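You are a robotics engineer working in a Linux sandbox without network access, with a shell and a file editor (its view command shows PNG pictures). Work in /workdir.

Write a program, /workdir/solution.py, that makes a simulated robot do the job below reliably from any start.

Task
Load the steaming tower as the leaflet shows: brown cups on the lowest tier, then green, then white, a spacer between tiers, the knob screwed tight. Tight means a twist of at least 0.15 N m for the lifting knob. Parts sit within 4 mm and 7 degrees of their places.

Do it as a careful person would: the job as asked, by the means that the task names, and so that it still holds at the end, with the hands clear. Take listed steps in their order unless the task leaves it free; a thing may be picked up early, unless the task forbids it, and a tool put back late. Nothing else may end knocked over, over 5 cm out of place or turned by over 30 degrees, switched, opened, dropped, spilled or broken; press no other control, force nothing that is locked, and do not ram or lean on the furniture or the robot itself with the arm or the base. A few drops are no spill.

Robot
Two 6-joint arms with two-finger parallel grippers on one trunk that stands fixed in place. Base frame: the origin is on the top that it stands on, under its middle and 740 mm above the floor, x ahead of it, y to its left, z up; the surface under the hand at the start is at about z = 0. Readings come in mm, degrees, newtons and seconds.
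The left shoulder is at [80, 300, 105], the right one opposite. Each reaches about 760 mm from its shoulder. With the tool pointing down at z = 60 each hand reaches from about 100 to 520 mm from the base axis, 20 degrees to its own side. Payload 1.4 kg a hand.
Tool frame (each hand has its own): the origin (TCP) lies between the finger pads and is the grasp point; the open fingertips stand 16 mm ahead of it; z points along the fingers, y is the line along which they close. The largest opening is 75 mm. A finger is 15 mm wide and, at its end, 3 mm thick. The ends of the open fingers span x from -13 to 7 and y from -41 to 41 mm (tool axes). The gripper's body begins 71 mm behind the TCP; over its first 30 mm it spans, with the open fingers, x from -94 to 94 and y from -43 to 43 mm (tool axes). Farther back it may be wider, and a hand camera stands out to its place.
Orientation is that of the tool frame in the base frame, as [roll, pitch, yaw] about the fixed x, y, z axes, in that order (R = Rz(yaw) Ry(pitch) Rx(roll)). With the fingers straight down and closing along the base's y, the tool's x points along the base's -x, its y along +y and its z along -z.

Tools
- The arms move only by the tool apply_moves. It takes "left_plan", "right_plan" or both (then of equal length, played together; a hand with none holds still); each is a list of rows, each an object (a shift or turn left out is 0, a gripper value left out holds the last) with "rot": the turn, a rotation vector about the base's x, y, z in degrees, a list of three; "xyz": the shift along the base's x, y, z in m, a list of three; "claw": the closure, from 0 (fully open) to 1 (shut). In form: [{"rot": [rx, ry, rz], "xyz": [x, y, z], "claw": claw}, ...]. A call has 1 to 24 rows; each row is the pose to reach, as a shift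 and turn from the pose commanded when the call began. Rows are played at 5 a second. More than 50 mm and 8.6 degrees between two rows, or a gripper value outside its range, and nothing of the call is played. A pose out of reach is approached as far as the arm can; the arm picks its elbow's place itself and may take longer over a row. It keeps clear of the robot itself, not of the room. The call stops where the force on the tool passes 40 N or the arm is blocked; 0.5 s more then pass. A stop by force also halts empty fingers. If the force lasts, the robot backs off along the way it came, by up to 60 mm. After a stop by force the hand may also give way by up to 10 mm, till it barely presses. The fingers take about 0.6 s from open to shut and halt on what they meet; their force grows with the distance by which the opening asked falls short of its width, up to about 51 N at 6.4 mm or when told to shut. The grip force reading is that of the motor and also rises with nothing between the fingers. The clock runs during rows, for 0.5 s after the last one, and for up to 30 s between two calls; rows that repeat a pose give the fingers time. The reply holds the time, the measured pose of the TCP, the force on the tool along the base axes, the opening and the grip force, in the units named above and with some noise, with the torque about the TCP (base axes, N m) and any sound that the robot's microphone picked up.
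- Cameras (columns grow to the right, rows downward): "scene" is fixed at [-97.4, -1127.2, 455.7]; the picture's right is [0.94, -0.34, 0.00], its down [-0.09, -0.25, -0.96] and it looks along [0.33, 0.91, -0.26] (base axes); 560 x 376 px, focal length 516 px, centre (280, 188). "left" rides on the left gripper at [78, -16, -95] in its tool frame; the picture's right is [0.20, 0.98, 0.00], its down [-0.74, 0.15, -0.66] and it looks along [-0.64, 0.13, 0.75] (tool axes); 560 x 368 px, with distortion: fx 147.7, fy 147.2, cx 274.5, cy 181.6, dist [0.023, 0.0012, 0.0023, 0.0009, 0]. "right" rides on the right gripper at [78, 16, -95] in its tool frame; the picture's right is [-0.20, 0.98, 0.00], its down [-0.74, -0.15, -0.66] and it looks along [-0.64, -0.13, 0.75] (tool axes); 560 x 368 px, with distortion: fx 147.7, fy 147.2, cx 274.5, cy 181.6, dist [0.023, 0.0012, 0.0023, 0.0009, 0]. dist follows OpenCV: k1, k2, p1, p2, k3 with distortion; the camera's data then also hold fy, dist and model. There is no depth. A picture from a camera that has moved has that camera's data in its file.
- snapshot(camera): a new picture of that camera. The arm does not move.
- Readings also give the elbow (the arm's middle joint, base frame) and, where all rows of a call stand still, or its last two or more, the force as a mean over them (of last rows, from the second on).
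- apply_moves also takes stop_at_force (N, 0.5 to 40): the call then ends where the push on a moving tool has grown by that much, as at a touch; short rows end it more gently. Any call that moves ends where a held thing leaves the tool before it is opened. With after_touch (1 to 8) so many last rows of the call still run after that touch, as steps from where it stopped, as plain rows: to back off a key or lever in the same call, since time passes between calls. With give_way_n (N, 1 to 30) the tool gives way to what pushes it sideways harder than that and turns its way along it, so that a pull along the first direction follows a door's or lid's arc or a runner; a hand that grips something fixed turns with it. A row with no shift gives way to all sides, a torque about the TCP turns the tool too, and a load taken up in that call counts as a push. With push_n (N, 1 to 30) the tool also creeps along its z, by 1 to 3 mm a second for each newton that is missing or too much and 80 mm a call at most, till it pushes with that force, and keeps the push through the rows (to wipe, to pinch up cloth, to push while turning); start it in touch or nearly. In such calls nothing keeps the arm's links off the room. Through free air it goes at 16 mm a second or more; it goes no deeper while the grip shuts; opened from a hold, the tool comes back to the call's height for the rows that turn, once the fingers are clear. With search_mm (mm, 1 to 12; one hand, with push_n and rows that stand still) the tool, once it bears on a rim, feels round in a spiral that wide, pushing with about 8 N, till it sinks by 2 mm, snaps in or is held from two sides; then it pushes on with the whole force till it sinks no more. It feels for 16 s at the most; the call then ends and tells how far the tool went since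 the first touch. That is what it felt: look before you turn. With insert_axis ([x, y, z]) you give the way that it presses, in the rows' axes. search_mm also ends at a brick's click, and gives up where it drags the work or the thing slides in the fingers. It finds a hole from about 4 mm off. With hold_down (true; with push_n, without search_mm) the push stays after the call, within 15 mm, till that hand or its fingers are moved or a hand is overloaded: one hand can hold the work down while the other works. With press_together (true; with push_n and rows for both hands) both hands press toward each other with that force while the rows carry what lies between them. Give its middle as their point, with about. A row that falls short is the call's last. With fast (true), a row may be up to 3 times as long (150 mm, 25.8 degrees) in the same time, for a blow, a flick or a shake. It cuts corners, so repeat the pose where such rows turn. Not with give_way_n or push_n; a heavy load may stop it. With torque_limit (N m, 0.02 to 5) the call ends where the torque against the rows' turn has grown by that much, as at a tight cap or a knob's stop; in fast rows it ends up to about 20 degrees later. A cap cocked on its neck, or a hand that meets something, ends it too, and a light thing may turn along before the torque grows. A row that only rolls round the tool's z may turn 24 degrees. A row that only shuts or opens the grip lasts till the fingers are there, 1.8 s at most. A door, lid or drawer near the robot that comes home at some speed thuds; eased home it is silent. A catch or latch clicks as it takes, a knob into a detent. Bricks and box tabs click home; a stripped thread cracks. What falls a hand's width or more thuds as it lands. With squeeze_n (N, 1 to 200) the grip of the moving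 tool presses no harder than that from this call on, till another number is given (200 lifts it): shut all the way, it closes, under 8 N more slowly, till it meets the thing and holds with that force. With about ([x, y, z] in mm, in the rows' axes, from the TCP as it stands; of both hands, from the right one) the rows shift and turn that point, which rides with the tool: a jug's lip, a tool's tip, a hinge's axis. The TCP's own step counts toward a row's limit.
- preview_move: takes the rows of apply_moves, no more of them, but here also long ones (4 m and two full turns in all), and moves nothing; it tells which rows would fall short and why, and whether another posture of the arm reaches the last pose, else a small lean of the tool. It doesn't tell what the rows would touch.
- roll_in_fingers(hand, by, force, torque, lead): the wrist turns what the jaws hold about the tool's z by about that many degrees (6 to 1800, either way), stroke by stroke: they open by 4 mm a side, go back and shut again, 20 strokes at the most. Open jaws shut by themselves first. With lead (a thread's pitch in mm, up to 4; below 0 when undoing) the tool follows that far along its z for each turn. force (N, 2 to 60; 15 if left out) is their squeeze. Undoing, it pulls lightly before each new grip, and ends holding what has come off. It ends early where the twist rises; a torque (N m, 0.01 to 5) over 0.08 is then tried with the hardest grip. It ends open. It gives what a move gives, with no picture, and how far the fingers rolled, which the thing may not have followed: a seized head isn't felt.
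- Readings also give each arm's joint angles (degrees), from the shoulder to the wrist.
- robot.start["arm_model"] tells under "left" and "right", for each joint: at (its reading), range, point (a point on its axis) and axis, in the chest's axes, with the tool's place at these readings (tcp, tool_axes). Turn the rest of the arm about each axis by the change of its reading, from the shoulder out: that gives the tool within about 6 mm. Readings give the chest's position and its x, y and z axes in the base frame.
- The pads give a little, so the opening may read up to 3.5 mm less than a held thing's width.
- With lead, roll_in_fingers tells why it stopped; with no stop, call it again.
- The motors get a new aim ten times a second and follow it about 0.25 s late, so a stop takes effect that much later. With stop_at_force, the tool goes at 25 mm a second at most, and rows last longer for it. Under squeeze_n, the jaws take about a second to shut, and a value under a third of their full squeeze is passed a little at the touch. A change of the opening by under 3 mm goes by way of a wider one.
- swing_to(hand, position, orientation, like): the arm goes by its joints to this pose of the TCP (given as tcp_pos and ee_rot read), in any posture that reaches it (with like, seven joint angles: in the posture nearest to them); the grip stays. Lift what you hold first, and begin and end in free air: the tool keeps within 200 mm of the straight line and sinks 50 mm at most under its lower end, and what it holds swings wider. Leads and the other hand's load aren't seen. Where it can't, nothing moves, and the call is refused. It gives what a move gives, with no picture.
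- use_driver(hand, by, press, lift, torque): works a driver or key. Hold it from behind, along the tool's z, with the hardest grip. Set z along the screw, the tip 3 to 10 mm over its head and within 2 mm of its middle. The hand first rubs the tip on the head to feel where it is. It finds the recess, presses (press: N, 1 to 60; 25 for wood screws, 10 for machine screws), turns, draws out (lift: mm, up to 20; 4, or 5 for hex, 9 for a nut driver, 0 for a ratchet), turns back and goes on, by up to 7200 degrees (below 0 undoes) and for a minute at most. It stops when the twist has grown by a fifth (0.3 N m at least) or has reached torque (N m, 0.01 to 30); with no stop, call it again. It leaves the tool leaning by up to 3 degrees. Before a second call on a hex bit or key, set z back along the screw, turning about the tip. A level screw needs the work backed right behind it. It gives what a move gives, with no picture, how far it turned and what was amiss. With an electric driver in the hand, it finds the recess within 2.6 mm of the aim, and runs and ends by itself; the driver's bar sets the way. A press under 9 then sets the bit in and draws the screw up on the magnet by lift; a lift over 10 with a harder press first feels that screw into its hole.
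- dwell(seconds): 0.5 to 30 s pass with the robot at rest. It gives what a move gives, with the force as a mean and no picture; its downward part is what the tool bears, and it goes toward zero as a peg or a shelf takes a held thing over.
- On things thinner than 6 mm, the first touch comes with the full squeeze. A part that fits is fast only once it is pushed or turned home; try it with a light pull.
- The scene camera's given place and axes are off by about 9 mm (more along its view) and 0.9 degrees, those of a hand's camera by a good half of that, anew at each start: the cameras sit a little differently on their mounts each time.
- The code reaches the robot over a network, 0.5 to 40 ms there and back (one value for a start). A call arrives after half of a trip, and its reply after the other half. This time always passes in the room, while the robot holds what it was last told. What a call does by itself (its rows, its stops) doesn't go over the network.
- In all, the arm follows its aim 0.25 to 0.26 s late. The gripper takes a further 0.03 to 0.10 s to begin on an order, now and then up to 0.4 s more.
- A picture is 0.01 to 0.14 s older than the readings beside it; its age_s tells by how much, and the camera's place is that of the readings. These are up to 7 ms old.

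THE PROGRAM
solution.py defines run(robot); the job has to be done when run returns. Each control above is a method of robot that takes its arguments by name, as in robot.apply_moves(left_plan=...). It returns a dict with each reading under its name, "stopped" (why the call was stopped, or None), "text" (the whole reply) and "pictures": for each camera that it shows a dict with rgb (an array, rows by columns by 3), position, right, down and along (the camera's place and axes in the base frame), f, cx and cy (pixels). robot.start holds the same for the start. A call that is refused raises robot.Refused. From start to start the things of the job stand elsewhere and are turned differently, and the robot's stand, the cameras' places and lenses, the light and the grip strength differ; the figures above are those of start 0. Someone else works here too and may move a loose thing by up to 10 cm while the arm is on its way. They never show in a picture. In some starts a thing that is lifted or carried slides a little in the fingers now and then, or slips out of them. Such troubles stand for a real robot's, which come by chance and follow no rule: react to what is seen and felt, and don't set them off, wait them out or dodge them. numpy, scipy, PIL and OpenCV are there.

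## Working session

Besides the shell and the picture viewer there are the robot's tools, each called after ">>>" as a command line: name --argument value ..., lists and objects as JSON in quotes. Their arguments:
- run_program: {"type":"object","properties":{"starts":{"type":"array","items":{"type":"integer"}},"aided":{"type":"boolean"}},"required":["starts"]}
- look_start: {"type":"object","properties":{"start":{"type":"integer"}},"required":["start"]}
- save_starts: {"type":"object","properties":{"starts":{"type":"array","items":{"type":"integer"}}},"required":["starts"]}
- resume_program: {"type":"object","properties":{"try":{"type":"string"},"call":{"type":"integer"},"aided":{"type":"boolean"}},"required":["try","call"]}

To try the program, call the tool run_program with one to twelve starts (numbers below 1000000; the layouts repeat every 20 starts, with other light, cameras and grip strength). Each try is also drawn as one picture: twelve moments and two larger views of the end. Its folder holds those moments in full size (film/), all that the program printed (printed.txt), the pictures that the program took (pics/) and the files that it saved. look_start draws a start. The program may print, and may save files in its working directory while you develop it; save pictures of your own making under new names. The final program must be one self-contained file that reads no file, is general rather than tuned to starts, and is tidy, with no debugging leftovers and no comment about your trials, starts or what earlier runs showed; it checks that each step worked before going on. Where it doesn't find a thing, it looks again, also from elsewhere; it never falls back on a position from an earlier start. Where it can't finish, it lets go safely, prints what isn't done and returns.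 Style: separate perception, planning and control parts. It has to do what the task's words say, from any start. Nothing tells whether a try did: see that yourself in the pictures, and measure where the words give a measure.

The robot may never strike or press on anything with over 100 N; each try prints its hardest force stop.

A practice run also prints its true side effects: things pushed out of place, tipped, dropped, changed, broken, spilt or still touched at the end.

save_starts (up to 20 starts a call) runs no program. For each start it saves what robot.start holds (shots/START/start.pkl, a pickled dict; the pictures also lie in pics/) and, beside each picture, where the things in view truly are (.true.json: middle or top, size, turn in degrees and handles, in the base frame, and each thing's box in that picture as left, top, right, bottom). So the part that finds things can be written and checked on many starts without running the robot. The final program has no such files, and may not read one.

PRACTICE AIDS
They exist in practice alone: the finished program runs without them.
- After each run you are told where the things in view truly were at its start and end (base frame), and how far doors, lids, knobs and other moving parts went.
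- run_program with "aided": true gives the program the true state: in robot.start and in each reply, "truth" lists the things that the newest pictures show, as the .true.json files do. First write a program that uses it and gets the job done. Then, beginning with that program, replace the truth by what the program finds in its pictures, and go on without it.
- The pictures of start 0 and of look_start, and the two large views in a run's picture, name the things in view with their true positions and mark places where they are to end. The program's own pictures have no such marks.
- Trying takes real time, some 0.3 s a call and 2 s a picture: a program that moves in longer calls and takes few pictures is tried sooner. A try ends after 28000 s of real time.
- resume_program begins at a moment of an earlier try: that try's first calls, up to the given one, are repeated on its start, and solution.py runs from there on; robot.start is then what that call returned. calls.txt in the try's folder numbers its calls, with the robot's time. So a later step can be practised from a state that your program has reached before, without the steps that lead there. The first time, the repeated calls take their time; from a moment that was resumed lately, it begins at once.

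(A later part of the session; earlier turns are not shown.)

```bash
cd /workdir; cat src/30_calib.py src/35_fallen.py
```

```text
# ======================================================================================
# Perception: calibration and the map of the table
# ======================================================================================


@dataclass(eq=False)
class Shot:
    """A picture with the arm's readings; its sightings are kept in the camera's frame."""
    hand: str
    rgb: np.ndarray
    joints: np.ndarray
    lag: np.ndarray
    opening: float
    sightings: list = field(default_factory=list)


def adjoint(pose):
    """Takes a twist from the frame that a pose describes to the frame that it is given in."""
    turned = pose[:3, :3]
    return np.block([[turned, np.cross(pose[:3, 3], turned.T).T], [np.zeros((3, 3)), turned]])


def group(kinds, places, quality, radius):
    """For each sighting, the best sighting of its kind nearby."""
    leaders, leader_of = [], np.zeros(len(kinds), int)
    for k in np.argsort(quality)[::-1]:
        near = [j for j in leaders if kinds[j] == kinds[k] and norm(places[j] - places[k]) < radius]
        leader_of[k] = min(near, key=lambda j: norm(places[j] - places[k]), default=k)
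        leaders += [] if near else [k]
    return leader_of


SHOT_SPREAD = np.array([0.5, 0.5, 0.5, 0.15 * DEG, 0.15 * DEG, 0.15 * DEG])


def bundle(models, shots, radius, settled):
    """Fits both arm models so that all sightings agree on level parts that stand on the table.

    Sightings within the radius count as one part. Until the models have settled, each arm
    keeps its own parts, and a disc may be a tier or the base."""
    seen = [(n, sighting) for n, shot in enumerate(shots) for sighting in shot.sightings]
    joints, lags = (np.array([getattr(shot, name) for shot in shots]) for name in ("joints", "lag"))
    arm_of = [list(models).index(shot.hand) for shot in shots]

    def cameras(nudge=0.0):
        return np.array([m.camera(joints, lags, nudge) for m in models.values()])[arm_of, range(len(shots))]

    poses = cameras()[[n for n, _ in seen]] @ np.array([s.pose for _, s in seen])
    is_disc = np.array([s.kind in DISCS for _, s in seen])
    kinds = [(s.kind, settled or arm_of[n]) for n, s in seen]
    nearness = [-norm(s.pose[:3, 3]) for _, s in seen]
    leaders, part_of = np.unique(group(kinds, poses[:, :2, 3], nearness, radius), return_inverse=True)
    parts = np.array([[*poses[k, :3, 3], yaw_of(poses[k])] for k in leaders])
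    between = (FACE["tier"] + FACE["base"]) / 2
    disc_height = np.where(parts[:, 2] > between, FACE["base"], FACE["tier"]) if settled else between
    heights = np.where(is_disc[leaders], disc_height, FACE[CUPS[0]])
    firmness = np.where(is_disc[leaders] & (not settled), 8.0, np.where(is_disc[leaders], 0.2, 0.6)) ** -2.0

    count = len(ArmModel.SPREAD)
    first_shot = count * len(models)
    first_part = first_shot + 6 * len(shots)
    wobble = np.zeros((len(shots), 6))
    for tolerance in (400, 100, 30, 15):
        normal = np.diag(np.r_[np.zeros(first_shot), np.tile(SHOT_SPREAD ** -2.0, len(shots)),
                               np.outer(firmness, [0, 0, 1, 0]).ravel() + 1e-6])
        slope = np.r_[np.zeros(first_shot), (wobble / SHOT_SPREAD ** 2).ravel(),
                      np.outer(firmness * (parts[:, 2] - heights), [0, 0, 1, 0]).ravel()]
        for k, model in enumerate(models.values()):
            own = np.s_[k * count:(k + 1) * count]
            normal[own, own] = model.certainty
            slope[own] = model.certainty @ (model.errors - model.expected)
        camera = cameras()
        effect = np.stack([gap(camera, cameras(1e-5 * unit)) / 1e-5 for unit in np.eye(count)], axis=-1)
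        for (n, sighting), p in zip(seen, part_of):
            pose = camera[n] @ twist(wobble[n]) @ sighting.pose
            spin = wrap(parts[p, 3] - yaw_of(pose), QUARTER) * (sighting.kind in DISCS)
            miss = gap(upright(parts[p], parts[p, 2], yaw_of(pose) + spin), pose)
            by_camera = adjoint(inverse(sighting.pose))
            by_part = np.zeros((6, 4))
            by_part[:3, :3], by_part[5, 3] = -pose[:3, :3].T, -(sighting.kind in DISCS)
            jacobian = np.c_[by_camera @ effect[n], by_camera, by_part]
            weight = sighting.information / (1 + miss @ sighting.information @ miss / tolerance)
            columns = np.r_[count * arm_of[n] + np.arange(count), first_shot + 6 * n + np.arange(6),
                            first_part + 4 * p + np.arange(4)]
            normal[np.ix_(columns, columns)] += jacobian.T @ weight @ jacobian
            slope[columns] += jacobian.T @ weight @ miss
        step = -np.linalg.solve(normal, slope)
        for model, change in zip(models.values(), step[:first_shot].reshape(-1, count)):
            model.errors += change
        wobble += step[first_shot:first_part].reshape(-1, 6)
        parts += step[first_part:].reshape(-1, 4)


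# Straight stretches of the fingers' outline as the left camera sees it, for shut jaws.
FINGER_EDGES = np.array([
    [[7.8, -22.7, -52.3], [8.0, -9.9, -22.9]], [[8.0, -9.9, -22.9], [2.2, -1.1, 14.4]],
    [[-3.7, 0.0, 12.2], [-16.4, 0.0, -1.2]], [[-16.4, 0.0, -1.2], [-46.1, -2.1, -33.4]],
    [[8.1, 11.4, -29.9], [6.7, 22.5, -52.4]], [[2.6, 1.3, 14.3], [8.1, 11.4, -29.9]],
    [[-18.4, 0.0, 0.3], [-5.1, 0.1, 15.4]], [[-44.8, 1.8, -29.0], [-18.4, 0.0, 0.3]]])


def fit_mount(model, lens, shots):
    """Finds how the camera sits on the hand from the open fingers' outline in its pictures."""
    grey = np.mean([shot.rgb.mean(2) for shot in shots], axis=0)
    ends = FINGER_EDGES + np.outer(np.repeat([-1, 1], 4), [0, shots[0].opening / 2, 0])[:, None]
    share = np.linspace(0.1, 0.9, 9)[:, None, None]
    points = (ends[:, 0] * (1 - share) + ends[:, 1] * share) * [1, -SIDE[model.hand], 1]
    spread, errors = model.SPREAD[-6:], model.errors[-6:].copy()

    def pixels(errors):
        return lens.pixels(carry(inverse(MOUNT[model.hand] @ twist(errors)), points))

    for reach in (8, 4, 2):
        guess = pixels(errors)
        along = guess[-1] - guess[0]
        outward = along[:, ::-1] * [-1, 1] * SIDE[model.hand] / norm(along)[:, None]
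        steps = np.arange(-reach, reach, 0.1)
        lines = guess + steps[:, None, None, None] * outward
        levels = ndimage.map_coordinates(grey, [lines[..., 1], lines[..., 0]])
        rise = ndimage.gaussian_filter1d(levels, 6, axis=0, order=1, mode="nearest")
        edge = guess + steps[(rise / (levels + 60)).argmax(0)][..., None] * outward
        fit = least_squares(lambda e: np.r_[((pixels(e) - edge) * outward).sum(2).ravel() / 0.5,
                                            (e - model.errors[-6:]) / spread],
                            errors, loss="cauchy", x_scale=spread)
        errors = fit.x
    model.expected[-6:] = model.errors[-6:] = errors
    model.certainty[-6:, -6:] += inverse(inverse(fit.jac.T @ fit.jac) + np.diag((0.1 * spread) ** 2))


def calibrate(models, shots):
    for radius, settled in ((0, False), (30, False), (40, True), (15, True)):
        bundle(models, shots, radius, settled)


class Room:
    """What stands fixed on and round the table: all space that no look at bare table went through."""

    CELL, CORNER, SHAPE = 8.0, np.array([-120.0, -880.0, 4.0]), (112, 221, 44)

    def __init__(self):
        self.unknown = np.ones(self.SHAPE, bool)
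        self.cells = np.moveaxis(np.indices(self.SHAPE, np.float32), 0, -1) * self.CELL + self.CORNER
        self.distance = None

    def carve(self, view, parts):
        """Clears the space between the camera and the table or a known part."""
        clear = bare(cv2.blur(view.image, (3, 3))).astype(np.uint8)
        for part in parts:
            view.paint(clear, part.pose, part.corners(5))
        clear = cv2.morphologyEx(clear, cv2.MORPH_OPEN, np.ones((5, 5))) * (view.image[..., 3] > 0)
        cells, eye = self.cells[self.unknown], view.camera[:3, 3]
        column, row = view.pixels(np.eye(4), cells).T
        passed = ndimage.map_coordinates(clear, [row, column], order=0) > 0
        self.unknown[self.unknown] = ~(passed & (eye[2] - cells[:, 2] > 0.35 * norm(cells - eye)))

    def finish(self):
        """Things stand on the table, so a column is empty above its lowest clear cell; what
        could not be seen from behind is taken to lean back as a leaflet does."""
        solid = np.logical_and.accumulate(self.unknown, axis=2)
        ceiling = 30 + 2.5 * self.CELL * ndimage.distance_transform_edt(solid[..., 0])
        for hand in SIDE:
            swept = norm(self.cells[..., 0, :2] - shoulder(hand)[:2]) < 340
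            ceiling[swept] = np.minimum(ceiling[swept], 120)
        solid &= self.cells[..., 2] < ceiling[..., None]
        self.distance = (ndimage.distance_transform_edt(~solid) - 0.5) * self.CELL

    def clearance(self, points):
        index = np.moveaxis((points - self.CORNER) / self.CELL, -1, 0)
        return ndimage.map_coordinates(self.distance, index, order=1, mode="nearest")


@dataclass(eq=False)
class Part:
    kind: str
    pose: np.ndarray
    votes: int = 1
    seen_from: float = np.inf

    def cylinders(self):
        """Its solid shape as (radius, top) over the face."""
        return {"tier": ((82, 0), (HUB_RADIUS, HUB_TOP)),
                "base": ((82, 0), (HUB_RADIUS, COLLAR_TOP), (6.5, POST_TOP), (3, STUD_TOP)),
                }.get(self.kind, ((RADIUS[self.kind], 0),))

    def corners(self, margin=0.0, depth=None):
        """Corners of convex pieces that enclose it, down to its foot or to a depth under its face."""
        bottom = -(depth or FACE[self.kind])
        return [np.vstack([(radius + margin) * compass(16) + [0, 0, z] for z in (bottom, top)])
                for radius, top in self.cylinders()]

    def windows(self):
        """Corners of the openings through which it lets the camera see."""
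        return [hole + (HOLE_RADIUS - 1.5) * compass(16) - [0, 0, 1.5] for hole in HOLES if self.kind == "tier"]


class Tower:
    """The base, and what has been put on it, with poses in the base disc's frame."""

    def __init__(self, pose):
        self.pose = pose
        self.stack = []
        self.play = 0.0     # the post's turn against the pose, which follows the uppermost disc

    def parts(self):
        return [Part("base", self.pose)] + [Part(part.kind, self.pose @ part.pose) for part in self.stack]

    def deck(self):
        """The pose of the uppermost disc."""
        return [np.eye(4), *(part.pose for part in self.stack if part.kind == "tier")][-1]

    def column(self):
        """The height up to which the post is filled."""
        return max([part.pose[2, 3] + part.cylinders()[-1][1] for part in self.stack
                    if part.kind in ("spacer", "tier")], default=COLLAR_TOP)

    def seats(self, kind):
        """Where the next part of a kind may go."""
        if kind not in CUPS:
            return [shift(z=self.column() + FACE[kind]) @ turn(Z, self.play)]
        seats = [self.deck() @ upright(hole, SEATED_RIM) for hole in HOLES]
        return [seat for seat in seats if all(norm(gap(seat, part.pose)[:3]) > 20 for part in self.stack)]

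    def on_deck(self):
        return [part for part in self.stack if part.kind != "tier" and part.pose[2, 3] > self.deck()[2, 3]]

    def deck_view(self, view, pose):
        """The view with all masked that stands on the uppermost disc."""
        view = view.copy()
        for part in self.on_deck():
            view.hide(pose @ part.pose, part.corners(-1, depth=10 if part.kind in CUPS else None), 0)
        return view

    def fit(self, view, pose, reaches):
        """Fits the uppermost vents and cups, beginning at a rough pose. Gives the support and the pose."""
        deck_view, deck = self.deck_view(view, pose), self.deck()
        cups = [part for part in self.on_deck() if part.kind in CUPS[:2]]
        sway = 0.04 * (deck[2, 3] > 0 and 0 < len(self.on_deck()) < 4)      # a tier tips under a one-sided load
        for reach in reaches:
            marks = [vent_offsets(deck_view, pose @ deck, reach)]
            for cup in cups:
                place = (inverse(deck) @ cup.pose)[:3, 3]
                points, ways, offsets, visible = rim_offsets(view, cup.kind, pose @ deck @ shift(*place), reach)
                marks.append(((points + place)[::4], ways[::4], offsets[::4], visible / 4))
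            points, ways, offsets, visible = (np.concatenate(list(map(np.atleast_1d, m))) for m in zip(*marks))
            if len(points) < 12:
                return 0, pose
            frame, _, agree = adjust(view, pose @ deck, points, ways, offsets, (40, 40, 0.5, sway, sway, 0.2))
            pose = frame @ inverse(deck)
        return agree.sum() * (agree.sum() >= max(14, 0.5 * visible.sum())), pose

    def search(self, view):
        """Rough poses of the tower near its last one, by the pattern of the uppermost vents."""
        step, half = 1.0, 215
        rgb, seen = view.sample(self.pose @ self.deck(), grid(half, step))
        spots = hollowness(np.log(brightness(rgb) + 0.06), 1.6 / step)[0] * ndimage.minimum_filter(seen, 7)
        spots = ndimage.gaussian_filter(ndimage.maximum_filter(np.clip(spots / 0.04, 0.2, 1), 3), 1)
        edge, best = 75, []
        for yaw in np.arange(-45, 45, 1.5) * DEG:
            corners = (carry(turn(Z, yaw), VENTS)[:, :2] + edge).round().astype(int)
            size = 2 * (half - edge) + 1
            score = sum(spots[y:y + size, x:x + size] for x, y in corners)
            row, column = np.unravel_index(score.argmax(), score.shape)
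            best.append((score.max(), (column + edge - half, row + edge - half), yaw))
        return [self.pose @ self.deck() @ upright(xy, yaw=yaw) @ inverse(self.deck())
                for _, xy, yaw in sorted(best)[:-4:-1]]

    def track(self, view, widely=True):
        """Updates the tower's pose from a view; tells whether it was found."""
        support, pose = self.fit(view, self.pose, (5, 4, 2, 1.5))
        if not support and widely:
            support, pose = max((self.fit(view, pose, (3, 3, 1.5)) for pose in self.search(view)), key=lambda fit: fit[0])
        if support:
            slack = TIER_PLAY * (self.deck()[2, 3] > 0)
            self.play = np.clip(self.play - wrap(yaw_of(pose) - yaw_of(self.pose)), -slack, slack)
            self.pose = upright((pose @ self.deck())[:2, 3], FACE["base"], yaw_of(pose))
        return support


def find_landmarks(view):
    """Cups and discs in the camera's frame, found without trusting the camera's pose."""
    centre = carry(view.camera, np.array([0, 0, 120.0]))
    found = find_cups(view, upright(centre, FACE[CUPS[0]]), 380) + find_discs(view, upright(centre, 11), 420)
    return [Sighting(s.kind, inverse(view.camera) @ s.pose, s.information, s.share) for s in found]


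def refit(view, kind, pose, slack):
    """The exact pose of a part near a pose; that pose itself if the part cannot be made out."""
    fit = fit_disc(view, kind, pose) if kind in DISCS else fit_round(view, kind, pose, slack, (4, 2))
    return fit.pose if fit and fit.share > (0.35 if kind in DISCS else 0.55) else pose


def find_parts(view, kinds, centre, half):
    """Sightings of parts that stand on the table round a place."""
    found = []
    if set(kinds) & set(CUPS):
        found += find_cups(view, upright(centre, FACE[CUPS[0]]), half)
    if "spacer" in kinds:
        found += find_spacers(view, upright(centre, FACE["spacer"]), half)
    if "knob" in kinds:
        found += find_knobs(view, upright(centre, FACE["knob"]), half)
    if set(kinds) & set(DISCS):
        for disc in find_discs(view, upright(centre, 11), half + 80, scales=(1.0,)):
            disc.kind = min(DISCS, key=lambda kind: abs(FACE[kind] - disc.pose[2, 3]))
            found.append(disc)
    eye, parts = view.camera[:3, 3], []
    for sighting in found:
        ray = sighting.pose[:3, 3] - eye
        stretch = (FACE[sighting.kind] - eye[2]) / ray[2]
        if sighting.kind in kinds and abs(stretch - 1) < 0.07 and -ray[2] > 0.35 * norm(ray):
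            yaw = yaw_of(sighting.pose) if sighting.kind in DISCS else 0.0
            parts.append(Part(sighting.kind, upright(eye + stretch * ray, FACE[sighting.kind], yaw),
                              seen_from=norm(ray) ** 2 / -ray[2]))
    return parts


class World:
    """The loose parts that have been seen on the table, the tower and the room."""

    COUNT = {**dict.fromkeys(CUPS, 4), "spacer": 2, "tier": 2, "knob": 1, "base": 1}

    def __init__(self):
        self.candidates = []
        self.tower = None
        self.room = Room()

    def missing(self, kind):
        """How many of a kind are not yet on the tower."""
        return self.COUNT[kind] - sum(part.kind == kind for part in (self.tower.parts() if self.tower else []))

    def loose(self, kind):
        ranked = sorted((part for part in self.candidates if part.kind == kind), key=lambda part: part.votes)
        return ranked[::-1][:self.missing(kind)]

    def parts(self):
        return [part for kind in self.COUNT for part in self.loose(kind)] + self.tower.parts()

    def masked(self, view, sought):
        """The view with the known parts masked that may be mistaken for the sought kind."""
        view, tints = view.copy(), tint(view.image)
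        for kind in CUPS if sought in CUPS[:2] else self.COUNT:
            mask = np.zeros(tints.shape[:2], np.uint8)
            for part in self.parts():
                if part.kind == kind:
                    mask |= view.cover(part.pose, part.corners(2) if kind in DISCS else [shell(kind)], part.windows())
            own = np.any([likeness(tints, *colour) > 0.15 for colour in COLOURS.get(kind, [GREY])], axis=0)
            view.image[ndimage.binary_dilation(own & ndimage.binary_dilation(mask, iterations=3)), 3] = 0
        return view

    def forget(self, part):
        self.candidates = [other for other in self.candidates if other is not part]

    def doubt(self, part):
        part.votes //= 3
        if not part.votes:
            self.forget(part)

    def update(self, view):
        """Notes the parts in a view, and forgets those whose place is bare. Gives the parts seen."""
        if self.tower:
            self.tower.track(view, widely=norm(view.eye(self.tower.pose)[:2]) < 250)
            view = view.copy()
            for part in self.tower.parts():
                view.hide(part.pose, part.corners())
        centre = carry(view.camera, np.array([0, 0, 120.0]))
        seen = []
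        for new in find_parts(view, [kind for kind in self.COUNT if self.missing(kind)], centre, 330):
            near = [part for part in self.candidates if part.kind == new.kind
                    and norm(part.pose[:2, 3] - new.pose[:2, 3]) < max(RADIUS[part.kind], 14)]
            part = max(near, key=lambda part: part.votes, default=new)
            self.candidates = [other for other in self.candidates if other not in near] + [part]
            part.votes += bool(near)
            if new.seen_from < 1.3 * part.seen_from or norm(part.pose[:2, 3] - new.pose[:2, 3]) > new.seen_from / 80:
                part.pose, part.seen_from = new.pose, new.seen_from
            seen.append(part)
        for part in self.candidates:
            ring = {"spacer": 9, "knob": 9, "tier": 22, "base": 22}.get(part.kind, 10)
            rgb, visible = view.sample(part.pose, np.array([ring * compass(16), ring / 2 * compass(16)]))
            if part not in seen and (bare(rgb) & visible).mean() > 0.9 and norm(view.eye(part.pose)) < 380:
                self.forget(part)
        return seen


# ======================================================================================
# Perception: parts that have fallen over
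# ======================================================================================

PORTRAIT_STEP, PORTRAIT_ANGLE, PORTRAIT_DISTANCE = 0.1, 5 * DEG, 150.0     # the step is in radii of the part
RESTS = {**dict.fromkeys(CUPS, (0, 50, 90, 180)), "spacer": (0, 90), "knob": (0, 75, 180)}    # leans in degrees


def middle_of(kind, pose):
    return carry(pose, np.array([0, 0, -FACE[kind] / 2]))


def facing(point, way):
    """A frame at a point whose z axis runs along a way."""
    return shift(*point) @ turn(Z, np.arctan2(way[1], way[0])) @ turn(Y, np.arctan2(norm(way[:2]), way[2]))


@functools.cache
def portraits(kind):
    """How a part looks as its axis is turned ever farther from the eye, toward x.

    Gives points as complex numbers, and for each angle their labels (as in COLOURS) and
    their weights, which are negative round the part."""
    points = grid(1.4, PORTRAIT_STEP) * RADIUS[kind]
    regions = [shell(kind), 23.5 * compass(24) - [0, 0, 1], 12.5 * compass(24) - [0, 0, 1.5]][:len(COLOURS[kind])]
    labels, weights = [], []
    for angle in np.arange(0, np.pi + 1e-6, PORTRAIT_ANGLE):
        outside = []
        for region in regions if angle < 82 * DEG else regions[:1]:
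            corners = carry(turn(Y, angle) @ shift(z=FACE[kind] / 2), region)
            sides = ConvexHull(corners[:, :2] / (1 - corners[:, 2:] / PORTRAIT_DISTANCE)).equations
            outside.append((points[..., :2] @ sides[:, :2].T + sides[:, 2]).max(-1).ravel())
        body, halo = np.clip(0.5 - outside[0] / 2, 0, 1), np.clip(2 - abs(outside[0] - 3) / 2, 0, 1)
        labels.append((np.array(outside)[1:] < 0).sum(0))
        body *= 1 + 2 * (labels[-1] == 2)
        weights.append(body / body.sum() - halo / halo.sum())
    return (points @ [1, 1j, 0]).ravel(), np.array(labels), np.array(weights)


def colour_evidence(view, kind, frame, points):
    """How well points have each of a part's colours, and which of them can be seen."""
    rgb, seen = view.sample(frame, points)
    return np.array([np.clip(1.8 * likeness(tint(rgb), *colour) - 0.3, 0, 1) for colour in COLOURS[kind]]), seen


class Glimpse:
    """The piece of a view round a point, against which poses of a part are tried."""

    HALF = 70

    def __init__(self, view, kind, point):
        way = view.camera[:3, 3] - point
        self.kind, self.frame, self.distance = kind, facing(point, way), norm(way)
        layers, seen = colour_evidence(view, kind, self.frame, grid(self.HALF, 1))
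        self.evidence = np.where(seen, layers, 0.4)

    def scores(self, middles, axes):
        """1 for a perfect likeness, about 0 for none."""
        points, labels, weights = portraits(self.kind)
        middles, axes = carry(inverse(self.frame), middles), axes @ self.frame[:3, :3]
        angle = (np.arccos(np.clip(axes[:, 2], -1, 1)) / PORTRAIT_ANGLE).round().astype(int)
        places = (middles @ [1, 1j, 0])[:, None] + np.outer(np.exp(1j * np.angle(axes @ [1, 1j, 0])), points)
        places /= 1 - middles[:, 2:] / self.distance
        rows, columns = (np.clip(c + self.HALF + 0.5, 0, 2 * self.HALF).astype(int) for c in (places.imag, places.real))
        return (weights[angle] * self.evidence[labels[angle], rows, columns]).sum(1)


def rest_height(kind, axes):
    """How high a part's middle is over its lowest point."""
    radii, heights = np.array(PROFILE[kind]).T
    return (np.outer(norm(axes[:, :2]), radii) - np.outer(axes[:, 2], heights + FACE[kind] / 2)).max(1)


def laid_down(kind, middles, axes, floor):
    """The nearest middles and axes with which a part rests on a level floor."""
    leans = np.array(RESTS[kind]) * DEG
    leans = leans[abs(np.arccos(axes[:, 2:]) - leans).argmin(1)] + 1e-6
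    axes = np.c_[axes[:, :2] * (np.sin(leans) / norm(axes[:, :2]))[:, None], np.cos(leans)]
    return np.c_[middles[:, :2], floor + rest_height(kind, axes)], axes


def fit_fallen(views, kind, point, tower, count=500):
    """The pose near a point that best explains some views, and its score."""
    random, fits, deck = np.random.default_rng(0), [], (tower.pose @ tower.deck())[:3, 3]
    floor = deck[2] * (norm((point - deck)[:2]) < RADIUS["tier"])
    for resting in (True, False):
        middles, axes = np.array([point]), np.full((1, 3), 1e-6)
        for spreads in ((9, 6, 4, 3), (3, 2, 1.5, 1, 0.7, 0.5)):
            glimpses = [Glimpse(view, kind, middles[0]) for view in views]
            for spread in spreads:
                parents, steps = np.arange(count) % len(axes), random.normal(0, spread, (2, count, 3))
                middles = np.vstack([middles, middles[parents] + steps[0]])
                axes = np.vstack([axes, axes[parents] + steps[1] / 10])
                axes /= norm(axes)[:, None]
                if resting:
                    middles, axes = laid_down(kind, middles, axes, floor)
                middles[:, 2] = np.maximum(middles[:, 2], rest_height(kind, axes))
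                scores = np.mean([glimpse.scores(middles, axes) for glimpse in glimpses], axis=0)
                best = np.argsort(-scores)[:count // 10]
                middles, axes = middles[best], axes[best]
        fits.append((facing(middles[0], axes[0]) @ shift(z=FACE[kind] / 2), scores.max() * (1 if resting else 0.85)))
    return max(fits, key=lambda fit: fit[1])


def find_fallen(view, kind, world):
    """Rough poses of parts that lie anyhow on the table or the tower, the likeliest first.

    The known parts must be masked in the view."""
    under = carry(view.camera, np.array([0, 0, 120.0]))
    if kind == "tier":
        return [disc.pose for height in (15, 40) for disc in find_discs(view, upright(under, height), 400)]
    step, radius, found = 3.0, RADIUS[kind], []
    for frame, half in ((upright(under), 330), (world.tower.pose @ world.tower.deck(), 110)):
        frame, points = frame @ shift(z=0.8 * radius), grid(half, step)
        layers, seen = colour_evidence(view, kind, frame, points)
        stain = layers[[colour != GREY or kind not in CUPS[:2] for colour in COLOURS[kind]]].max(0) * seen
        score = (ring_mean(stain, step, 0, 0.8 * radius) - ring_mean(stain, step, 1.8 * radius, 2.2 * radius)
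                 ) * (world.room.clearance(carry(frame, points)) > 0)
        found += [fit_fallen([view], kind, carry(frame, points[at]), world.tower, 150)
                  for at in peaks(score, 0.25, 15)[:3]]
    return [pose for pose, score in sorted(found, key=lambda fit: -fit[1]) if score > 0.4]
```

```bash
cd /workdir; cat src/40_plan.py
```

```text
# ======================================================================================
# Planning
# ======================================================================================


@dataclass(frozen=True)
class Grip:
    height: float       # of the pinch, over the part's face
    depth: float        # of the pinch, ahead of the TCP
    width: float
    opening: float
    squeeze: float      # N


GRIPS = {**dict.fromkeys(CUPS, Grip(-2.5, 8.0, 52.0, 70.0, 14.0)),
         "spacer": Grip(-5.0, 9.0, 20.5, 42.0, 30.0),
         "tier": Grip(HUB_TOP - 3.5, 10.0, 24.0, 44.0, 200.0),
         "knob": Grip(-9.0, 8.0, 28.5, 48.0, 30.0)}
LOW_GRIPS = {**dict.fromkeys(CUPS, Grip(-7.0, 12.0, 52.0, 70.0, 14.0)),     # for parts that have fallen over
             "spacer": Grip(-13.0, 10.0, 20.5, 42.0, 20.0),
             "tier": GRIPS["tier"],
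             "knob": Grip(-9.0, 11.0, 28.5, 48.0, 20.0)}
PINCH_X = -1.0
TILTS = np.arange(-25, 41, 5) * DEG
YAWS = np.arange(48) * np.pi / 24
HOVER = 40.0
JOINT_MARGIN = 1.5 * DEG
# The mast and each arm's first link, as cylinders (x, y, radius, top).
ROBOT_CYLINDERS = [(0, 0, 50, 140), (0, 0, 30, 900),
                   *((*shoulder(hand)[:2], *size) for hand in SIDE for size in ((45, 140), (38, 200)))]


def raised(pose, by):
    return shift(z=by) @ pose


def pinch(kind, tilt):
    """A part's pose in the tool frame when it is pinched with the hand tilted about the jaws' line."""
    grip = GRIPS[kind]
    return shift(PINCH_X, 0, grip.depth) @ turn(Y, tilt - np.pi) @ shift(z=-grip.height)


def stance_of(hand, pose):
    """A tool pose as bearing, distance and height from the arm's foot, then roll, tilt and bank."""
    out = pose[:2, 3] - shoulder(hand)[:2]
    bearing = np.arctan2(out[1], out[0])
    angles = Rotation.from_matrix((turn(Z, -bearing) @ pose @ turn(Y, np.pi))[:3, :3]).as_euler("ZYX")
    return np.r_[bearing, norm(out), pose[2, 3], angles * [1, -1, 1]]


def pose_of(hand, stances):
    bearing, distance, height, roll, tilt, bank = np.moveaxis(np.asarray(stances, float), -1, 0)
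    poses = turn(Z, bearing + roll) @ turn(Y, -tilt) @ turn(X, bank) @ turn(Y, np.pi)
    poses[..., :3, 3] = np.stack([distance * np.cos(bearing), distance * np.sin(bearing), height], axis=-1)
    return shift(*shoulder(hand)[:2]) @ poses


def reach(model, poses, most_lean=0.0):
    """Joint angles for a list of poses, each leaning outward as little as it must; NaN if none do."""
    leans = np.arange(0, most_lean + 1e-6, 0.5 * DEG)[:, None]
    out = poses[:, :2, 3] - shoulder(model.hand)[:2]
    bearing = turn(Z, np.arctan2(out[:, 1], out[:, 0]))
    options = bearing @ turn(Y, -leans) @ inverse(bearing) @ poses
    options[..., :3, 3] = poses[:, :3, 3]
    joints = model.joints(options)
    fits = within_limits(joints, JOINT_MARGIN)
    return np.where(fits.any(0)[:, None], joints[fits.argmax(0), range(len(poses))], np.nan)


def nodded(joints, by):
    """Joint angles with the tool raised by the shoulder alone."""
    return joints - np.eye(6)[1] * by / (norm(chain(joints)[:2, 3]) - SHOULDER_OFFSET)


def surface(pieces, pitch=9.0):
    """Points spread over the faces of convex pieces."""
    points = []
    for corners in pieces:
        for a, b, c in corners[ConvexHull(corners).simplices]:
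            count = int(max(norm(b - a), norm(c - a)) / pitch * 2) + 1
            points += [a + (i * (b - a) + j * (c - a)) / count for i in range(count + 1) for j in range(count + 1 - i)]
    points = np.vstack([*pieces, points])
    return points[np.unique((points / pitch).round(), axis=0, return_index=True)[1]]


@functools.cache
def hand_surface(hand, opening):
    return surface(hand_pieces(hand, opening))


def load_surface(load):
    """Points on the underside and rim of a held part, in the tool frame."""
    radius, foot = RADIUS[load.kind], -FACE[load.kind]
    under = grid(radius, 7).reshape(-1, 3)
    under = under[norm(under) < (0.6 * radius if load.kind in CUPS else radius)] + [0, 0, foot]
    return carry(load.pose, np.vstack([under, radius * compass(48) + [0, 0, foot / 2]]))


class Space:
    """The obstacles at one moment."""

    def __init__(self, world, without=()):
        self.room, self.post = world.room, carry(world.tower.pose, np.array([0, 0, STUD_TOP]))
        self.cylinders = np.array(ROBOT_CYLINDERS + [
            (*part.pose[:2, 3], radius, part.pose[2, 3] + top)
            for part in world.parts() if part not in without for radius, top in part.cylinders()], np.float32)

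    def distance(self, points, ease=0.0):
        """From points to the nearest obstacle; the table and the discs count as lower by ease."""
        x, y, z = np.moveaxis(points, -1, 0).astype(np.float32)
        nearest = np.minimum(self.room.clearance(points), z + ease)
        for cx, cy, radius, top in self.cylinders:
            if max(x.min() - cx, cx - x.max(), y.min() - cy, cy - y.max()) < radius + 55 and z.min() < top + 55:
                above = z - top + (ease if radius == RADIUS["tier"] else 0)
                nearest = np.minimum(nearest, np.maximum(np.sqrt((x - cx) ** 2 + (y - cy) ** 2) - radius, above))
        return nearest

    def spare(self, model, joints, opening, load=None):
        """For each posture, the room left round hand and load beyond the least that they need."""
        local = hand_surface(model.hand, 4 * round(opening / 4))
        need, ease = 2 + 0.035 * norm(local), np.maximum(16 - 0.4 * norm(local - [0, 0, 16]), 0)
        if load:
            local = np.vstack([local, load_surface(load)])
            need, ease = (np.pad(a, (0, len(local) - len(a)), constant_values=v) for a, v in ((need, 2), (ease, 0)))
        spare, valid = np.full(len(joints), -np.inf), np.isfinite(joints).all(1)
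        if valid.any():
            tools = model.tool(joints[valid])
            points = local @ tools[:, :3, :3].transpose(0, 2, 1) + tools[:, None, :3, 3]
            spare[valid] = np.minimum((self.distance(points, ease) - need).min(1),
                                      self.distance(forearm(model.hand, joints[valid])).min(1) - 45)
        return spare

    def crowding(self, model, joints, load=None):
        """How deep hand and load are in the zone where the post may be if the tower has been moved."""
        local = np.vstack(hand_pieces(model.hand, 60) + ([load_surface(load)] if load else []))
        tools = model.tool(joints)
        points = local @ tools[:, :3, :3].transpose(0, 2, 1) + tools[:, None, :3, 3] - self.post
        return np.maximum(np.minimum(110 - norm(points[..., :2]), 18 - points[..., 2]).max(1), 0)


def forearm(hand, joints):
    """Points along the forearm and wrist."""
    q = joints.T
    elbow = (shift(*shoulder(hand)) @ turn(Z, q[0]) @ shift(SHOULDER_OFFSET) @ turn(Y, q[1])
             @ shift(*UPPER_ARM) @ turn(Y, q[2]))
    frames = [elbow @ shift(FOREARM[0], 0, z) for z in np.linspace(40, FOREARM[2], 6)]
    frames += [frames[-1] @ turn(Y, q[3]) @ shift(x, 0, WRIST[2]) for x in (0, -45)]
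    return np.stack([frame[:, :3, 3] for frame in frames], axis=1)


def trace(model, stances, most_lean):
    """Joint angles in small steps along a line of stances."""
    line = []
    for a, b in zip(stances, stances[1:]):
        length = max(abs(b - a) * [max(a[1], b[1]), 1, 1, 100, 100, 100])
        line.append(np.linspace(a, b, int(np.ceil(length / 10)) + 1)[1:])
    return reach(model, pose_of(model.hand, np.vstack([*line, stances[-1:]])), most_lean)


def most_lean(load):
    return (15 if load and load.kind in CUPS else 25 if load else 40) * DEG


def routes(first, last):
    """Lines of stances that lead from one stance to another."""
    yield [first, last]
    for share in (0, 0.3, 0.6):
        via = np.r_[first[:2] + share * (last - first)[:2], min(first[2], last[2]), last[3:]]
        yield [first, via, last]
        yield [first, via, np.r_[via[:2], last[2:]], last]
    for inward, low in itertools.product((600, 400, 320, 240, 170), (0, 100, 135, 170, 200)):
        high = max(low, first[2], last[2])
        ends = [np.r_[end[:2], max(end[2], min(high, 720 - 1.2 * end[1])), end[3:]] for end in (first, last)]
        inner = [np.r_[end[0], np.clip(end[1], 170, inward), high, end[3:]] for end in (first, last)]
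        if low in (0, high):
            yield [first, ends[0], *inner, ends[1], last]
            yield [first, *inner, last]
        else:
            # Some turns of the hand are within the wrist's range only low down.
            turns = [[np.r_[place[:2], low, end[3:]] for end in (first, last)] for place in inner]
            yield [first, *turns[0], np.r_[inner[0][:3], last[3:]], inner[1], last]
            yield [first, inner[0], np.r_[inner[1][:3], first[3:]], *turns[1], last]


def plan_route(space, model, start, goal, opening, load=None, wary=True):
    """A clear way between two tool poses, as joint angles; a load is carried low, and a wary
    way keeps wide of the post. If need be, it begins and ends with a step aside."""
    first, last = stance_of(model.hand, start), stance_of(model.hand, goal)
    best, least, cramped = None, np.inf, 2000
    for asides in itertools.product((0, -70, 70), repeat=2):
        for route in routes(*(end + np.eye(6)[0] * aside / end[1] for end, aside in zip((first, last), asides))):
            joints = trace(model, np.array([first, *route, last]), most_lean(load))
            if np.isnan(joints).any():
                continue
            cost = np.maximum(model.tool(joints)[:, 2, 3] * bool(load) / 80, 1) ** 2
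            cost = cost.sum() + wary * space.crowding(model, joints, load).sum() / 10
            if cost < least:
                spare = space.spare(model, joints, opening, load)
                steps = np.arange(len(joints))
                wanted = np.minimum(np.minimum(spare[0] + 2 * steps, spare[-1] + 2 * steps[::-1]), 18)
                cost += 3 * np.maximum(wanted - spare, 0).sum() + cramped * (spare < np.minimum(wanted - 3, 5)).any()
                if cost < least and (spare > np.minimum(wanted - 3, 0)).all():
                    best, least = joints, cost
        if least < cramped and asides[1] >= 0:
            break
    return best


def plan_viewpoint(space, model, view, tower, tried, opening, load):
    """A pose near the first one tried from where the camera sees the tower past hand and load."""
    poses = np.array([shift(*way) @ tried[0] for far in (35, 70, 130, 170, 210) for way in far * compass(16)])
    poses[:, 2, 3] = max(tried[0][2, 3], 178)
    joints = reach(model, poses, most_lean(load))
    view, best, least = copy.copy(view), tried[0], np.inf
    for k in np.flatnonzero(space.spare(model, joints, opening, load) > 12):
        view.camera = model.camera(joints[k])
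        vents = view.sample(tower.pose @ tower.deck(), VENTS[None])[1].sum()
        apart = [norm((poses[k] - pose)[:2, 3]) for pose in tried]
        cost = apart[0] + norm(view.eye(tower.pose)[:2]) - 25 * min(vents, 16)
        if min(apart) > 30 * len(tried) and cost < least:
            best, least = poses[k], cost
    return best


def approach_costs(space, model, tools, rise, opening):
    """How awkward it is to come straight down to each tool pose from so far above; inf if impossible."""
    shape, tools = tools.shape[:-2], tools.reshape(-1, 4, 4)
    joints = np.array([reach(model, raised(tools, by), lean) for by, lean in rise])
    joints[:, np.isnan(joints).any(axis=(0, 2))] = np.nan
    spare = np.full(len(tools), np.inf)
    for level in joints:
        alive = spare > 0
        spare[alive] = np.minimum(spare[alive], space.spare(model, level[alive], opening))
    margin = np.minimum(joints[0] - JOINT_LOW, JOINT_HIGH - joints[0]).min(1)
    cost = (np.maximum(12 - spare, 0) ** 2 / 12 + np.maximum(6 - margin / DEG, 0) + abs(joints[0, :, 5])
            + np.maximum(68 - joints[..., 2].min(0) / DEG, 0) ** 2 / 150)
    return np.where(spare > 0, cost, np.inf).reshape(shape)


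TABLE_RISE = ((0, 0), (HOVER, 8 * DEG))


def release_height(kind, seat, hold):
    """How far over its seat a part must be let go, because the post would meet the gripper's body."""
    if kind in CUPS or kind == "knob":
        return 0.0
    headroom = (hold[2, 3] + 61) / abs(hold[2, 2]) - 3 * abs(hold[0, 2]) - 7
    return max(STUD_TOP - headroom - seat[2, 3], 0.0)


def contact_height(kind, seat):
    """How far over its seat a part first needs to be exactly in line."""
    return 0.0 if kind in CUPS else (STUD_TOP if kind == "knob" else POST_TOP) + FACE[kind] - seat[2, 3]


def entry_height(kind, seat):
    """How far over its seat a part hangs clear of the tower."""
    return 32.0 if kind in CUPS else STUD_TOP + FACE[kind] + 6 - seat[2, 3]


def tower_rise(kind, seat, hold, reserve=0.0):
    """The heights over a seat that a part passes, and how much it may lean there."""
    lean = 0 if reserve else 2.5 * DEG
    return ((release_height(kind, seat, hold) - reserve / 2, lean), (contact_height(kind, seat) + reserve, lean),
            (entry_height(kind, seat) + reserve, lean + (8 if kind in CUPS else 4) * DEG))


def tools_at(pose, holds):
    """The tool poses, for each yaw, that have a part at a pose."""
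    return pose @ turn(Z, YAWS) @ inverse(holds)[..., None, :, :]


@dataclass
class Transfer:
    cost: float = np.inf
    hand: str = None
    part: Part = None
    hold: np.ndarray = None     # the part's pose in the tool frame
    seat: np.ndarray = None     # on the tower, in its frame
    spot: np.ndarray = None     # on the table, where it cannot go there in one move


class Planner:
    """Chooses the part, hand, grasp and seat for the next part of a kind."""

    def __init__(self, world, models, kind, failed=()):
        self.world, self.models, self.kind, self.failed = world, models, kind, failed
        self.holds = pinch(kind, TILTS)
        eyes = (turn(Z, YAWS) @ inverse(self.holds)[:, None])[..., :2, :]
        self.grasp_costs = {}
        for hand in models:
            # A tier is best held so that the camera looks at the tower through one of its holes.
            x, y = np.moveaxis(eyes @ MOUNT[hand][:, 3], -1, 0)
            blindness = (kind == "tier") * 1.5 * (1 - np.cos(4 * np.arctan2(y, x)))
            self.grasp_costs[hand] = (TILTS[:, None] / (10 * DEG) - 0.6) ** 2 + blindness

    def table_costs(self, hand, pose, without):
        return approach_costs(Space(self.world, without), self.models[hand], tools_at(pose, self.holds),
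                              TABLE_RISE, GRIPS[self.kind].opening)

    def pick_costs(self, hand, part):
        """As table_costs, shunning grasps like those of the transfers that failed."""
        costs = self.table_costs(hand, part.pose, [part])
        for move in self.failed:
            unlike = gap(move.part.pose @ inverse(move.hold), tools_at(part.pose, self.holds).reshape(-1, 4, 4))
            costs += 25 * (move.hand == hand) * np.exp(-norm(unlike / np.repeat([30, 0.4], 3)) ** 2).reshape(costs.shape)
        return costs

    def seat_costs(self, hand, seat, without):
        space, pose = Space(self.world, without), self.world.tower.pose @ seat
        return np.array([approach_costs(space, self.models[hand], tools_at(pose, hold),
                                        tower_rise(self.kind, seat, hold, 4), GRIPS[self.kind].width + 12)
                         for hold in self.holds])

    def best_ending(self, costs):
        """The least cost of putting down each grasp; a tier fits in four turns, the others in any."""
        ways = 4 if self.kind == "tier" else len(YAWS)
        return np.tile(costs.reshape(len(TILTS), ways, -1).min(1), ways)

    def transfer(self, hand, part, costs, **target):
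        costs = costs + self.grasp_costs[hand]
        tilt, yaw = np.unravel_index(costs.argmin(), costs.shape)
        return Transfer(costs[tilt, yaw], hand, part, self.holds[tilt] @ turn(Z, -YAWS[yaw]), **target)

    def choose(self):
        """The next transfer, leaving seats for the other parts that they too can reach."""
        parts, seats = self.world.loose(self.kind), self.world.tower.seats(self.kind)
        picks = {(hand, part): self.pick_costs(hand, part) for hand in self.models for part in parts}
        ends = {(hand, k): self.best_ending(self.seat_costs(hand, seat, []))
                for hand in self.models for k, seat in enumerate(seats)}
        direct = {(part, k): min((self.transfer(hand, part, picks[hand, part] + ends[hand, k], seat=seat)
                                  for hand in self.models), key=lambda move: move.cost)
                  for part in parts for k, seat in enumerate(seats)}
        order = min(itertools.permutations(range(len(seats)), len(parts)), default=[0] * len(parts),
                    key=lambda order: sum(min(direct[pair].cost, 40) for pair in zip(parts, order)))
        best = min((direct[pair] for pair in zip(parts, order)), key=lambda move: move.cost, default=Transfer())
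        for part, k in zip(parts, order):
            if best.cost > 22:
                best = min(best, self.relay(part, k, picks, ends), key=lambda move: move.cost)
        return best

    def spots(self, part, hand):
        """Free places on the table, those first that suit both hands."""
        space = Space(self.world, [part])
        points = grid(400, 20).reshape(-1, 3) + [300, 0, 1]
        room = np.minimum(space.room.clearance(points),
                          (norm(points[:, None, :2] - space.cylinders[:, :2]) - space.cylinders[:, 2]).min(1))
        room -= RADIUS[self.kind]
        out = {name: norm((points - shoulder(name))[:, :2]) for name in self.models}
        cost = sum(abs(far - 300) * (1 + (name == hand)) for name, far in out.items()) - 4 * np.minimum(room, 50)
        chosen = []
        for k in np.argsort(cost):
            if len(chosen) < 8 and room[k] > 12 and all(norm(points[k] - other) > 70 for other in chosen):
                chosen.append(points[k])
        return [upright(point, FACE[self.kind]) for point in chosen]

    def relay(self, part, seat, picks, ends):
        """A transfer to a place on the table from where a second one reaches the seat."""
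        best = Transfer()
        for spot in self.spots(part, min(self.models, key=lambda hand: picks[hand, part].min())):
            there = {hand: self.table_costs(hand, spot, [part]) for hand in self.models}
            for step in range(0, len(YAWS) // 4, 2) if self.kind == "tier" else [0]:
                turned = {hand: np.roll(costs, -step, axis=1) for hand, costs in there.items()}
                onward = min(self.transfer(hand, part, turned[hand] + ends[hand, seat]).cost for hand in self.models)
                for hand in self.models:
                    costs = picks[hand, part] + self.best_ending(turned[hand]) + onward + 12
                    move = self.transfer(hand, part, costs, spot=spot @ turn(Z, YAWS[step]))
                    best = min(best, move, key=lambda move: move.cost)
        return best


def plan_righting(space, model, part, spots):
    """How to stand a fallen part on one of some spots, as nearly upright as the hand can tilt.

    Gives the cost, and the tool poses for taking it and for letting go."""
    grip = LOW_GRIPS[part.kind]
    turns = turn(Z, YAWS)[:, None] @ turn(Y, np.arange(120, 241, 5) * DEG) @ shift(-PINCH_X, 0, -grip.depth)
    turns = turns.reshape(-1, 4, 4)
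    tools = shift(*carry(part.pose, np.array([0, 0, grip.height]))) @ turns
    up = part.pose[:3, 2] @ tools[:, :3, :3]
    taking = (approach_costs(space, model, tools, TABLE_RISE, grip.opening)
              + 200 * abs(up[:, 1]) + 100 * np.arccos(np.clip(-up[:, 2], -1, 1)))
    grasp = tools[taking.argmin()]
    poses = turns @ inverse(grasp) @ part.pose
    heights = 2 - (shell(part.kind) @ poses[:, 2, :3].T + poses[:, 2, 3]).min(0)
    best = (np.inf, grasp, None)
    for spot in spots:
        tools = shift(*spot[:2, 3]) @ turns
        tools[:, 2, 3] += heights
        leaving = (approach_costs(space, model, tools, TABLE_RISE, grip.opening)
                   + 100 * np.arccos(np.clip(poses[:, 2, 2], -1, 1)))
        best = min(best, (taking.min() + leaving.min(), grasp, tools[leaving.argmin()]), key=lambda way: way[0])
    return best


def plan_stroke(space, model, knob, hold):
    """The longest clockwise run of tool poses through which a grasp can turn the knob."""
    middle = -stance_of(model.hand, knob @ inverse(hold))[3]
    tools = knob @ turn(Z, middle + np.arange(110, -111, -5) * DEG) @ inverse(hold)
    free = np.all([space.spare(model, reach(model, raised(tools, by)), GRIPS["knob"].opening) > -3
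                   for by in (2, -3)], axis=0)
    runs = ndimage.label(free)[0]
    return tools[free & (runs == np.bincount(runs, free).argmax())]


def plan_twisting_grasp(space, model, knob):
    """The grasp that allows long strokes with little tilt."""
    tilt = max(TILTS, key=lambda tilt: 5 * DEG * len(plan_stroke(space, model, knob, pinch("knob", tilt))) - 2 * abs(tilt))
    return pinch("knob", tilt)


def plan_setting(space, model, load, poses, rise):
    """Of the poses where a held part may go, and its turns there, the easiest; None if none is in reach."""
    yaws = YAWS[::len(YAWS) // 4] if load.kind == "tier" else YAWS
    goals = np.array(poses)[:, None] @ turn(Z, yaws)
    costs = approach_costs(space, model, goals @ inverse(load.pose), rise, GRIPS[load.kind].width + 12)
    costs += 8 * (np.arange(len(poses)) > 0)[:, None]
    k, yaw = np.unravel_index(costs.argmin(), costs.shape)
    return (k, yaws[yaw]) if np.isfinite(costs[k, yaw]) else None
```

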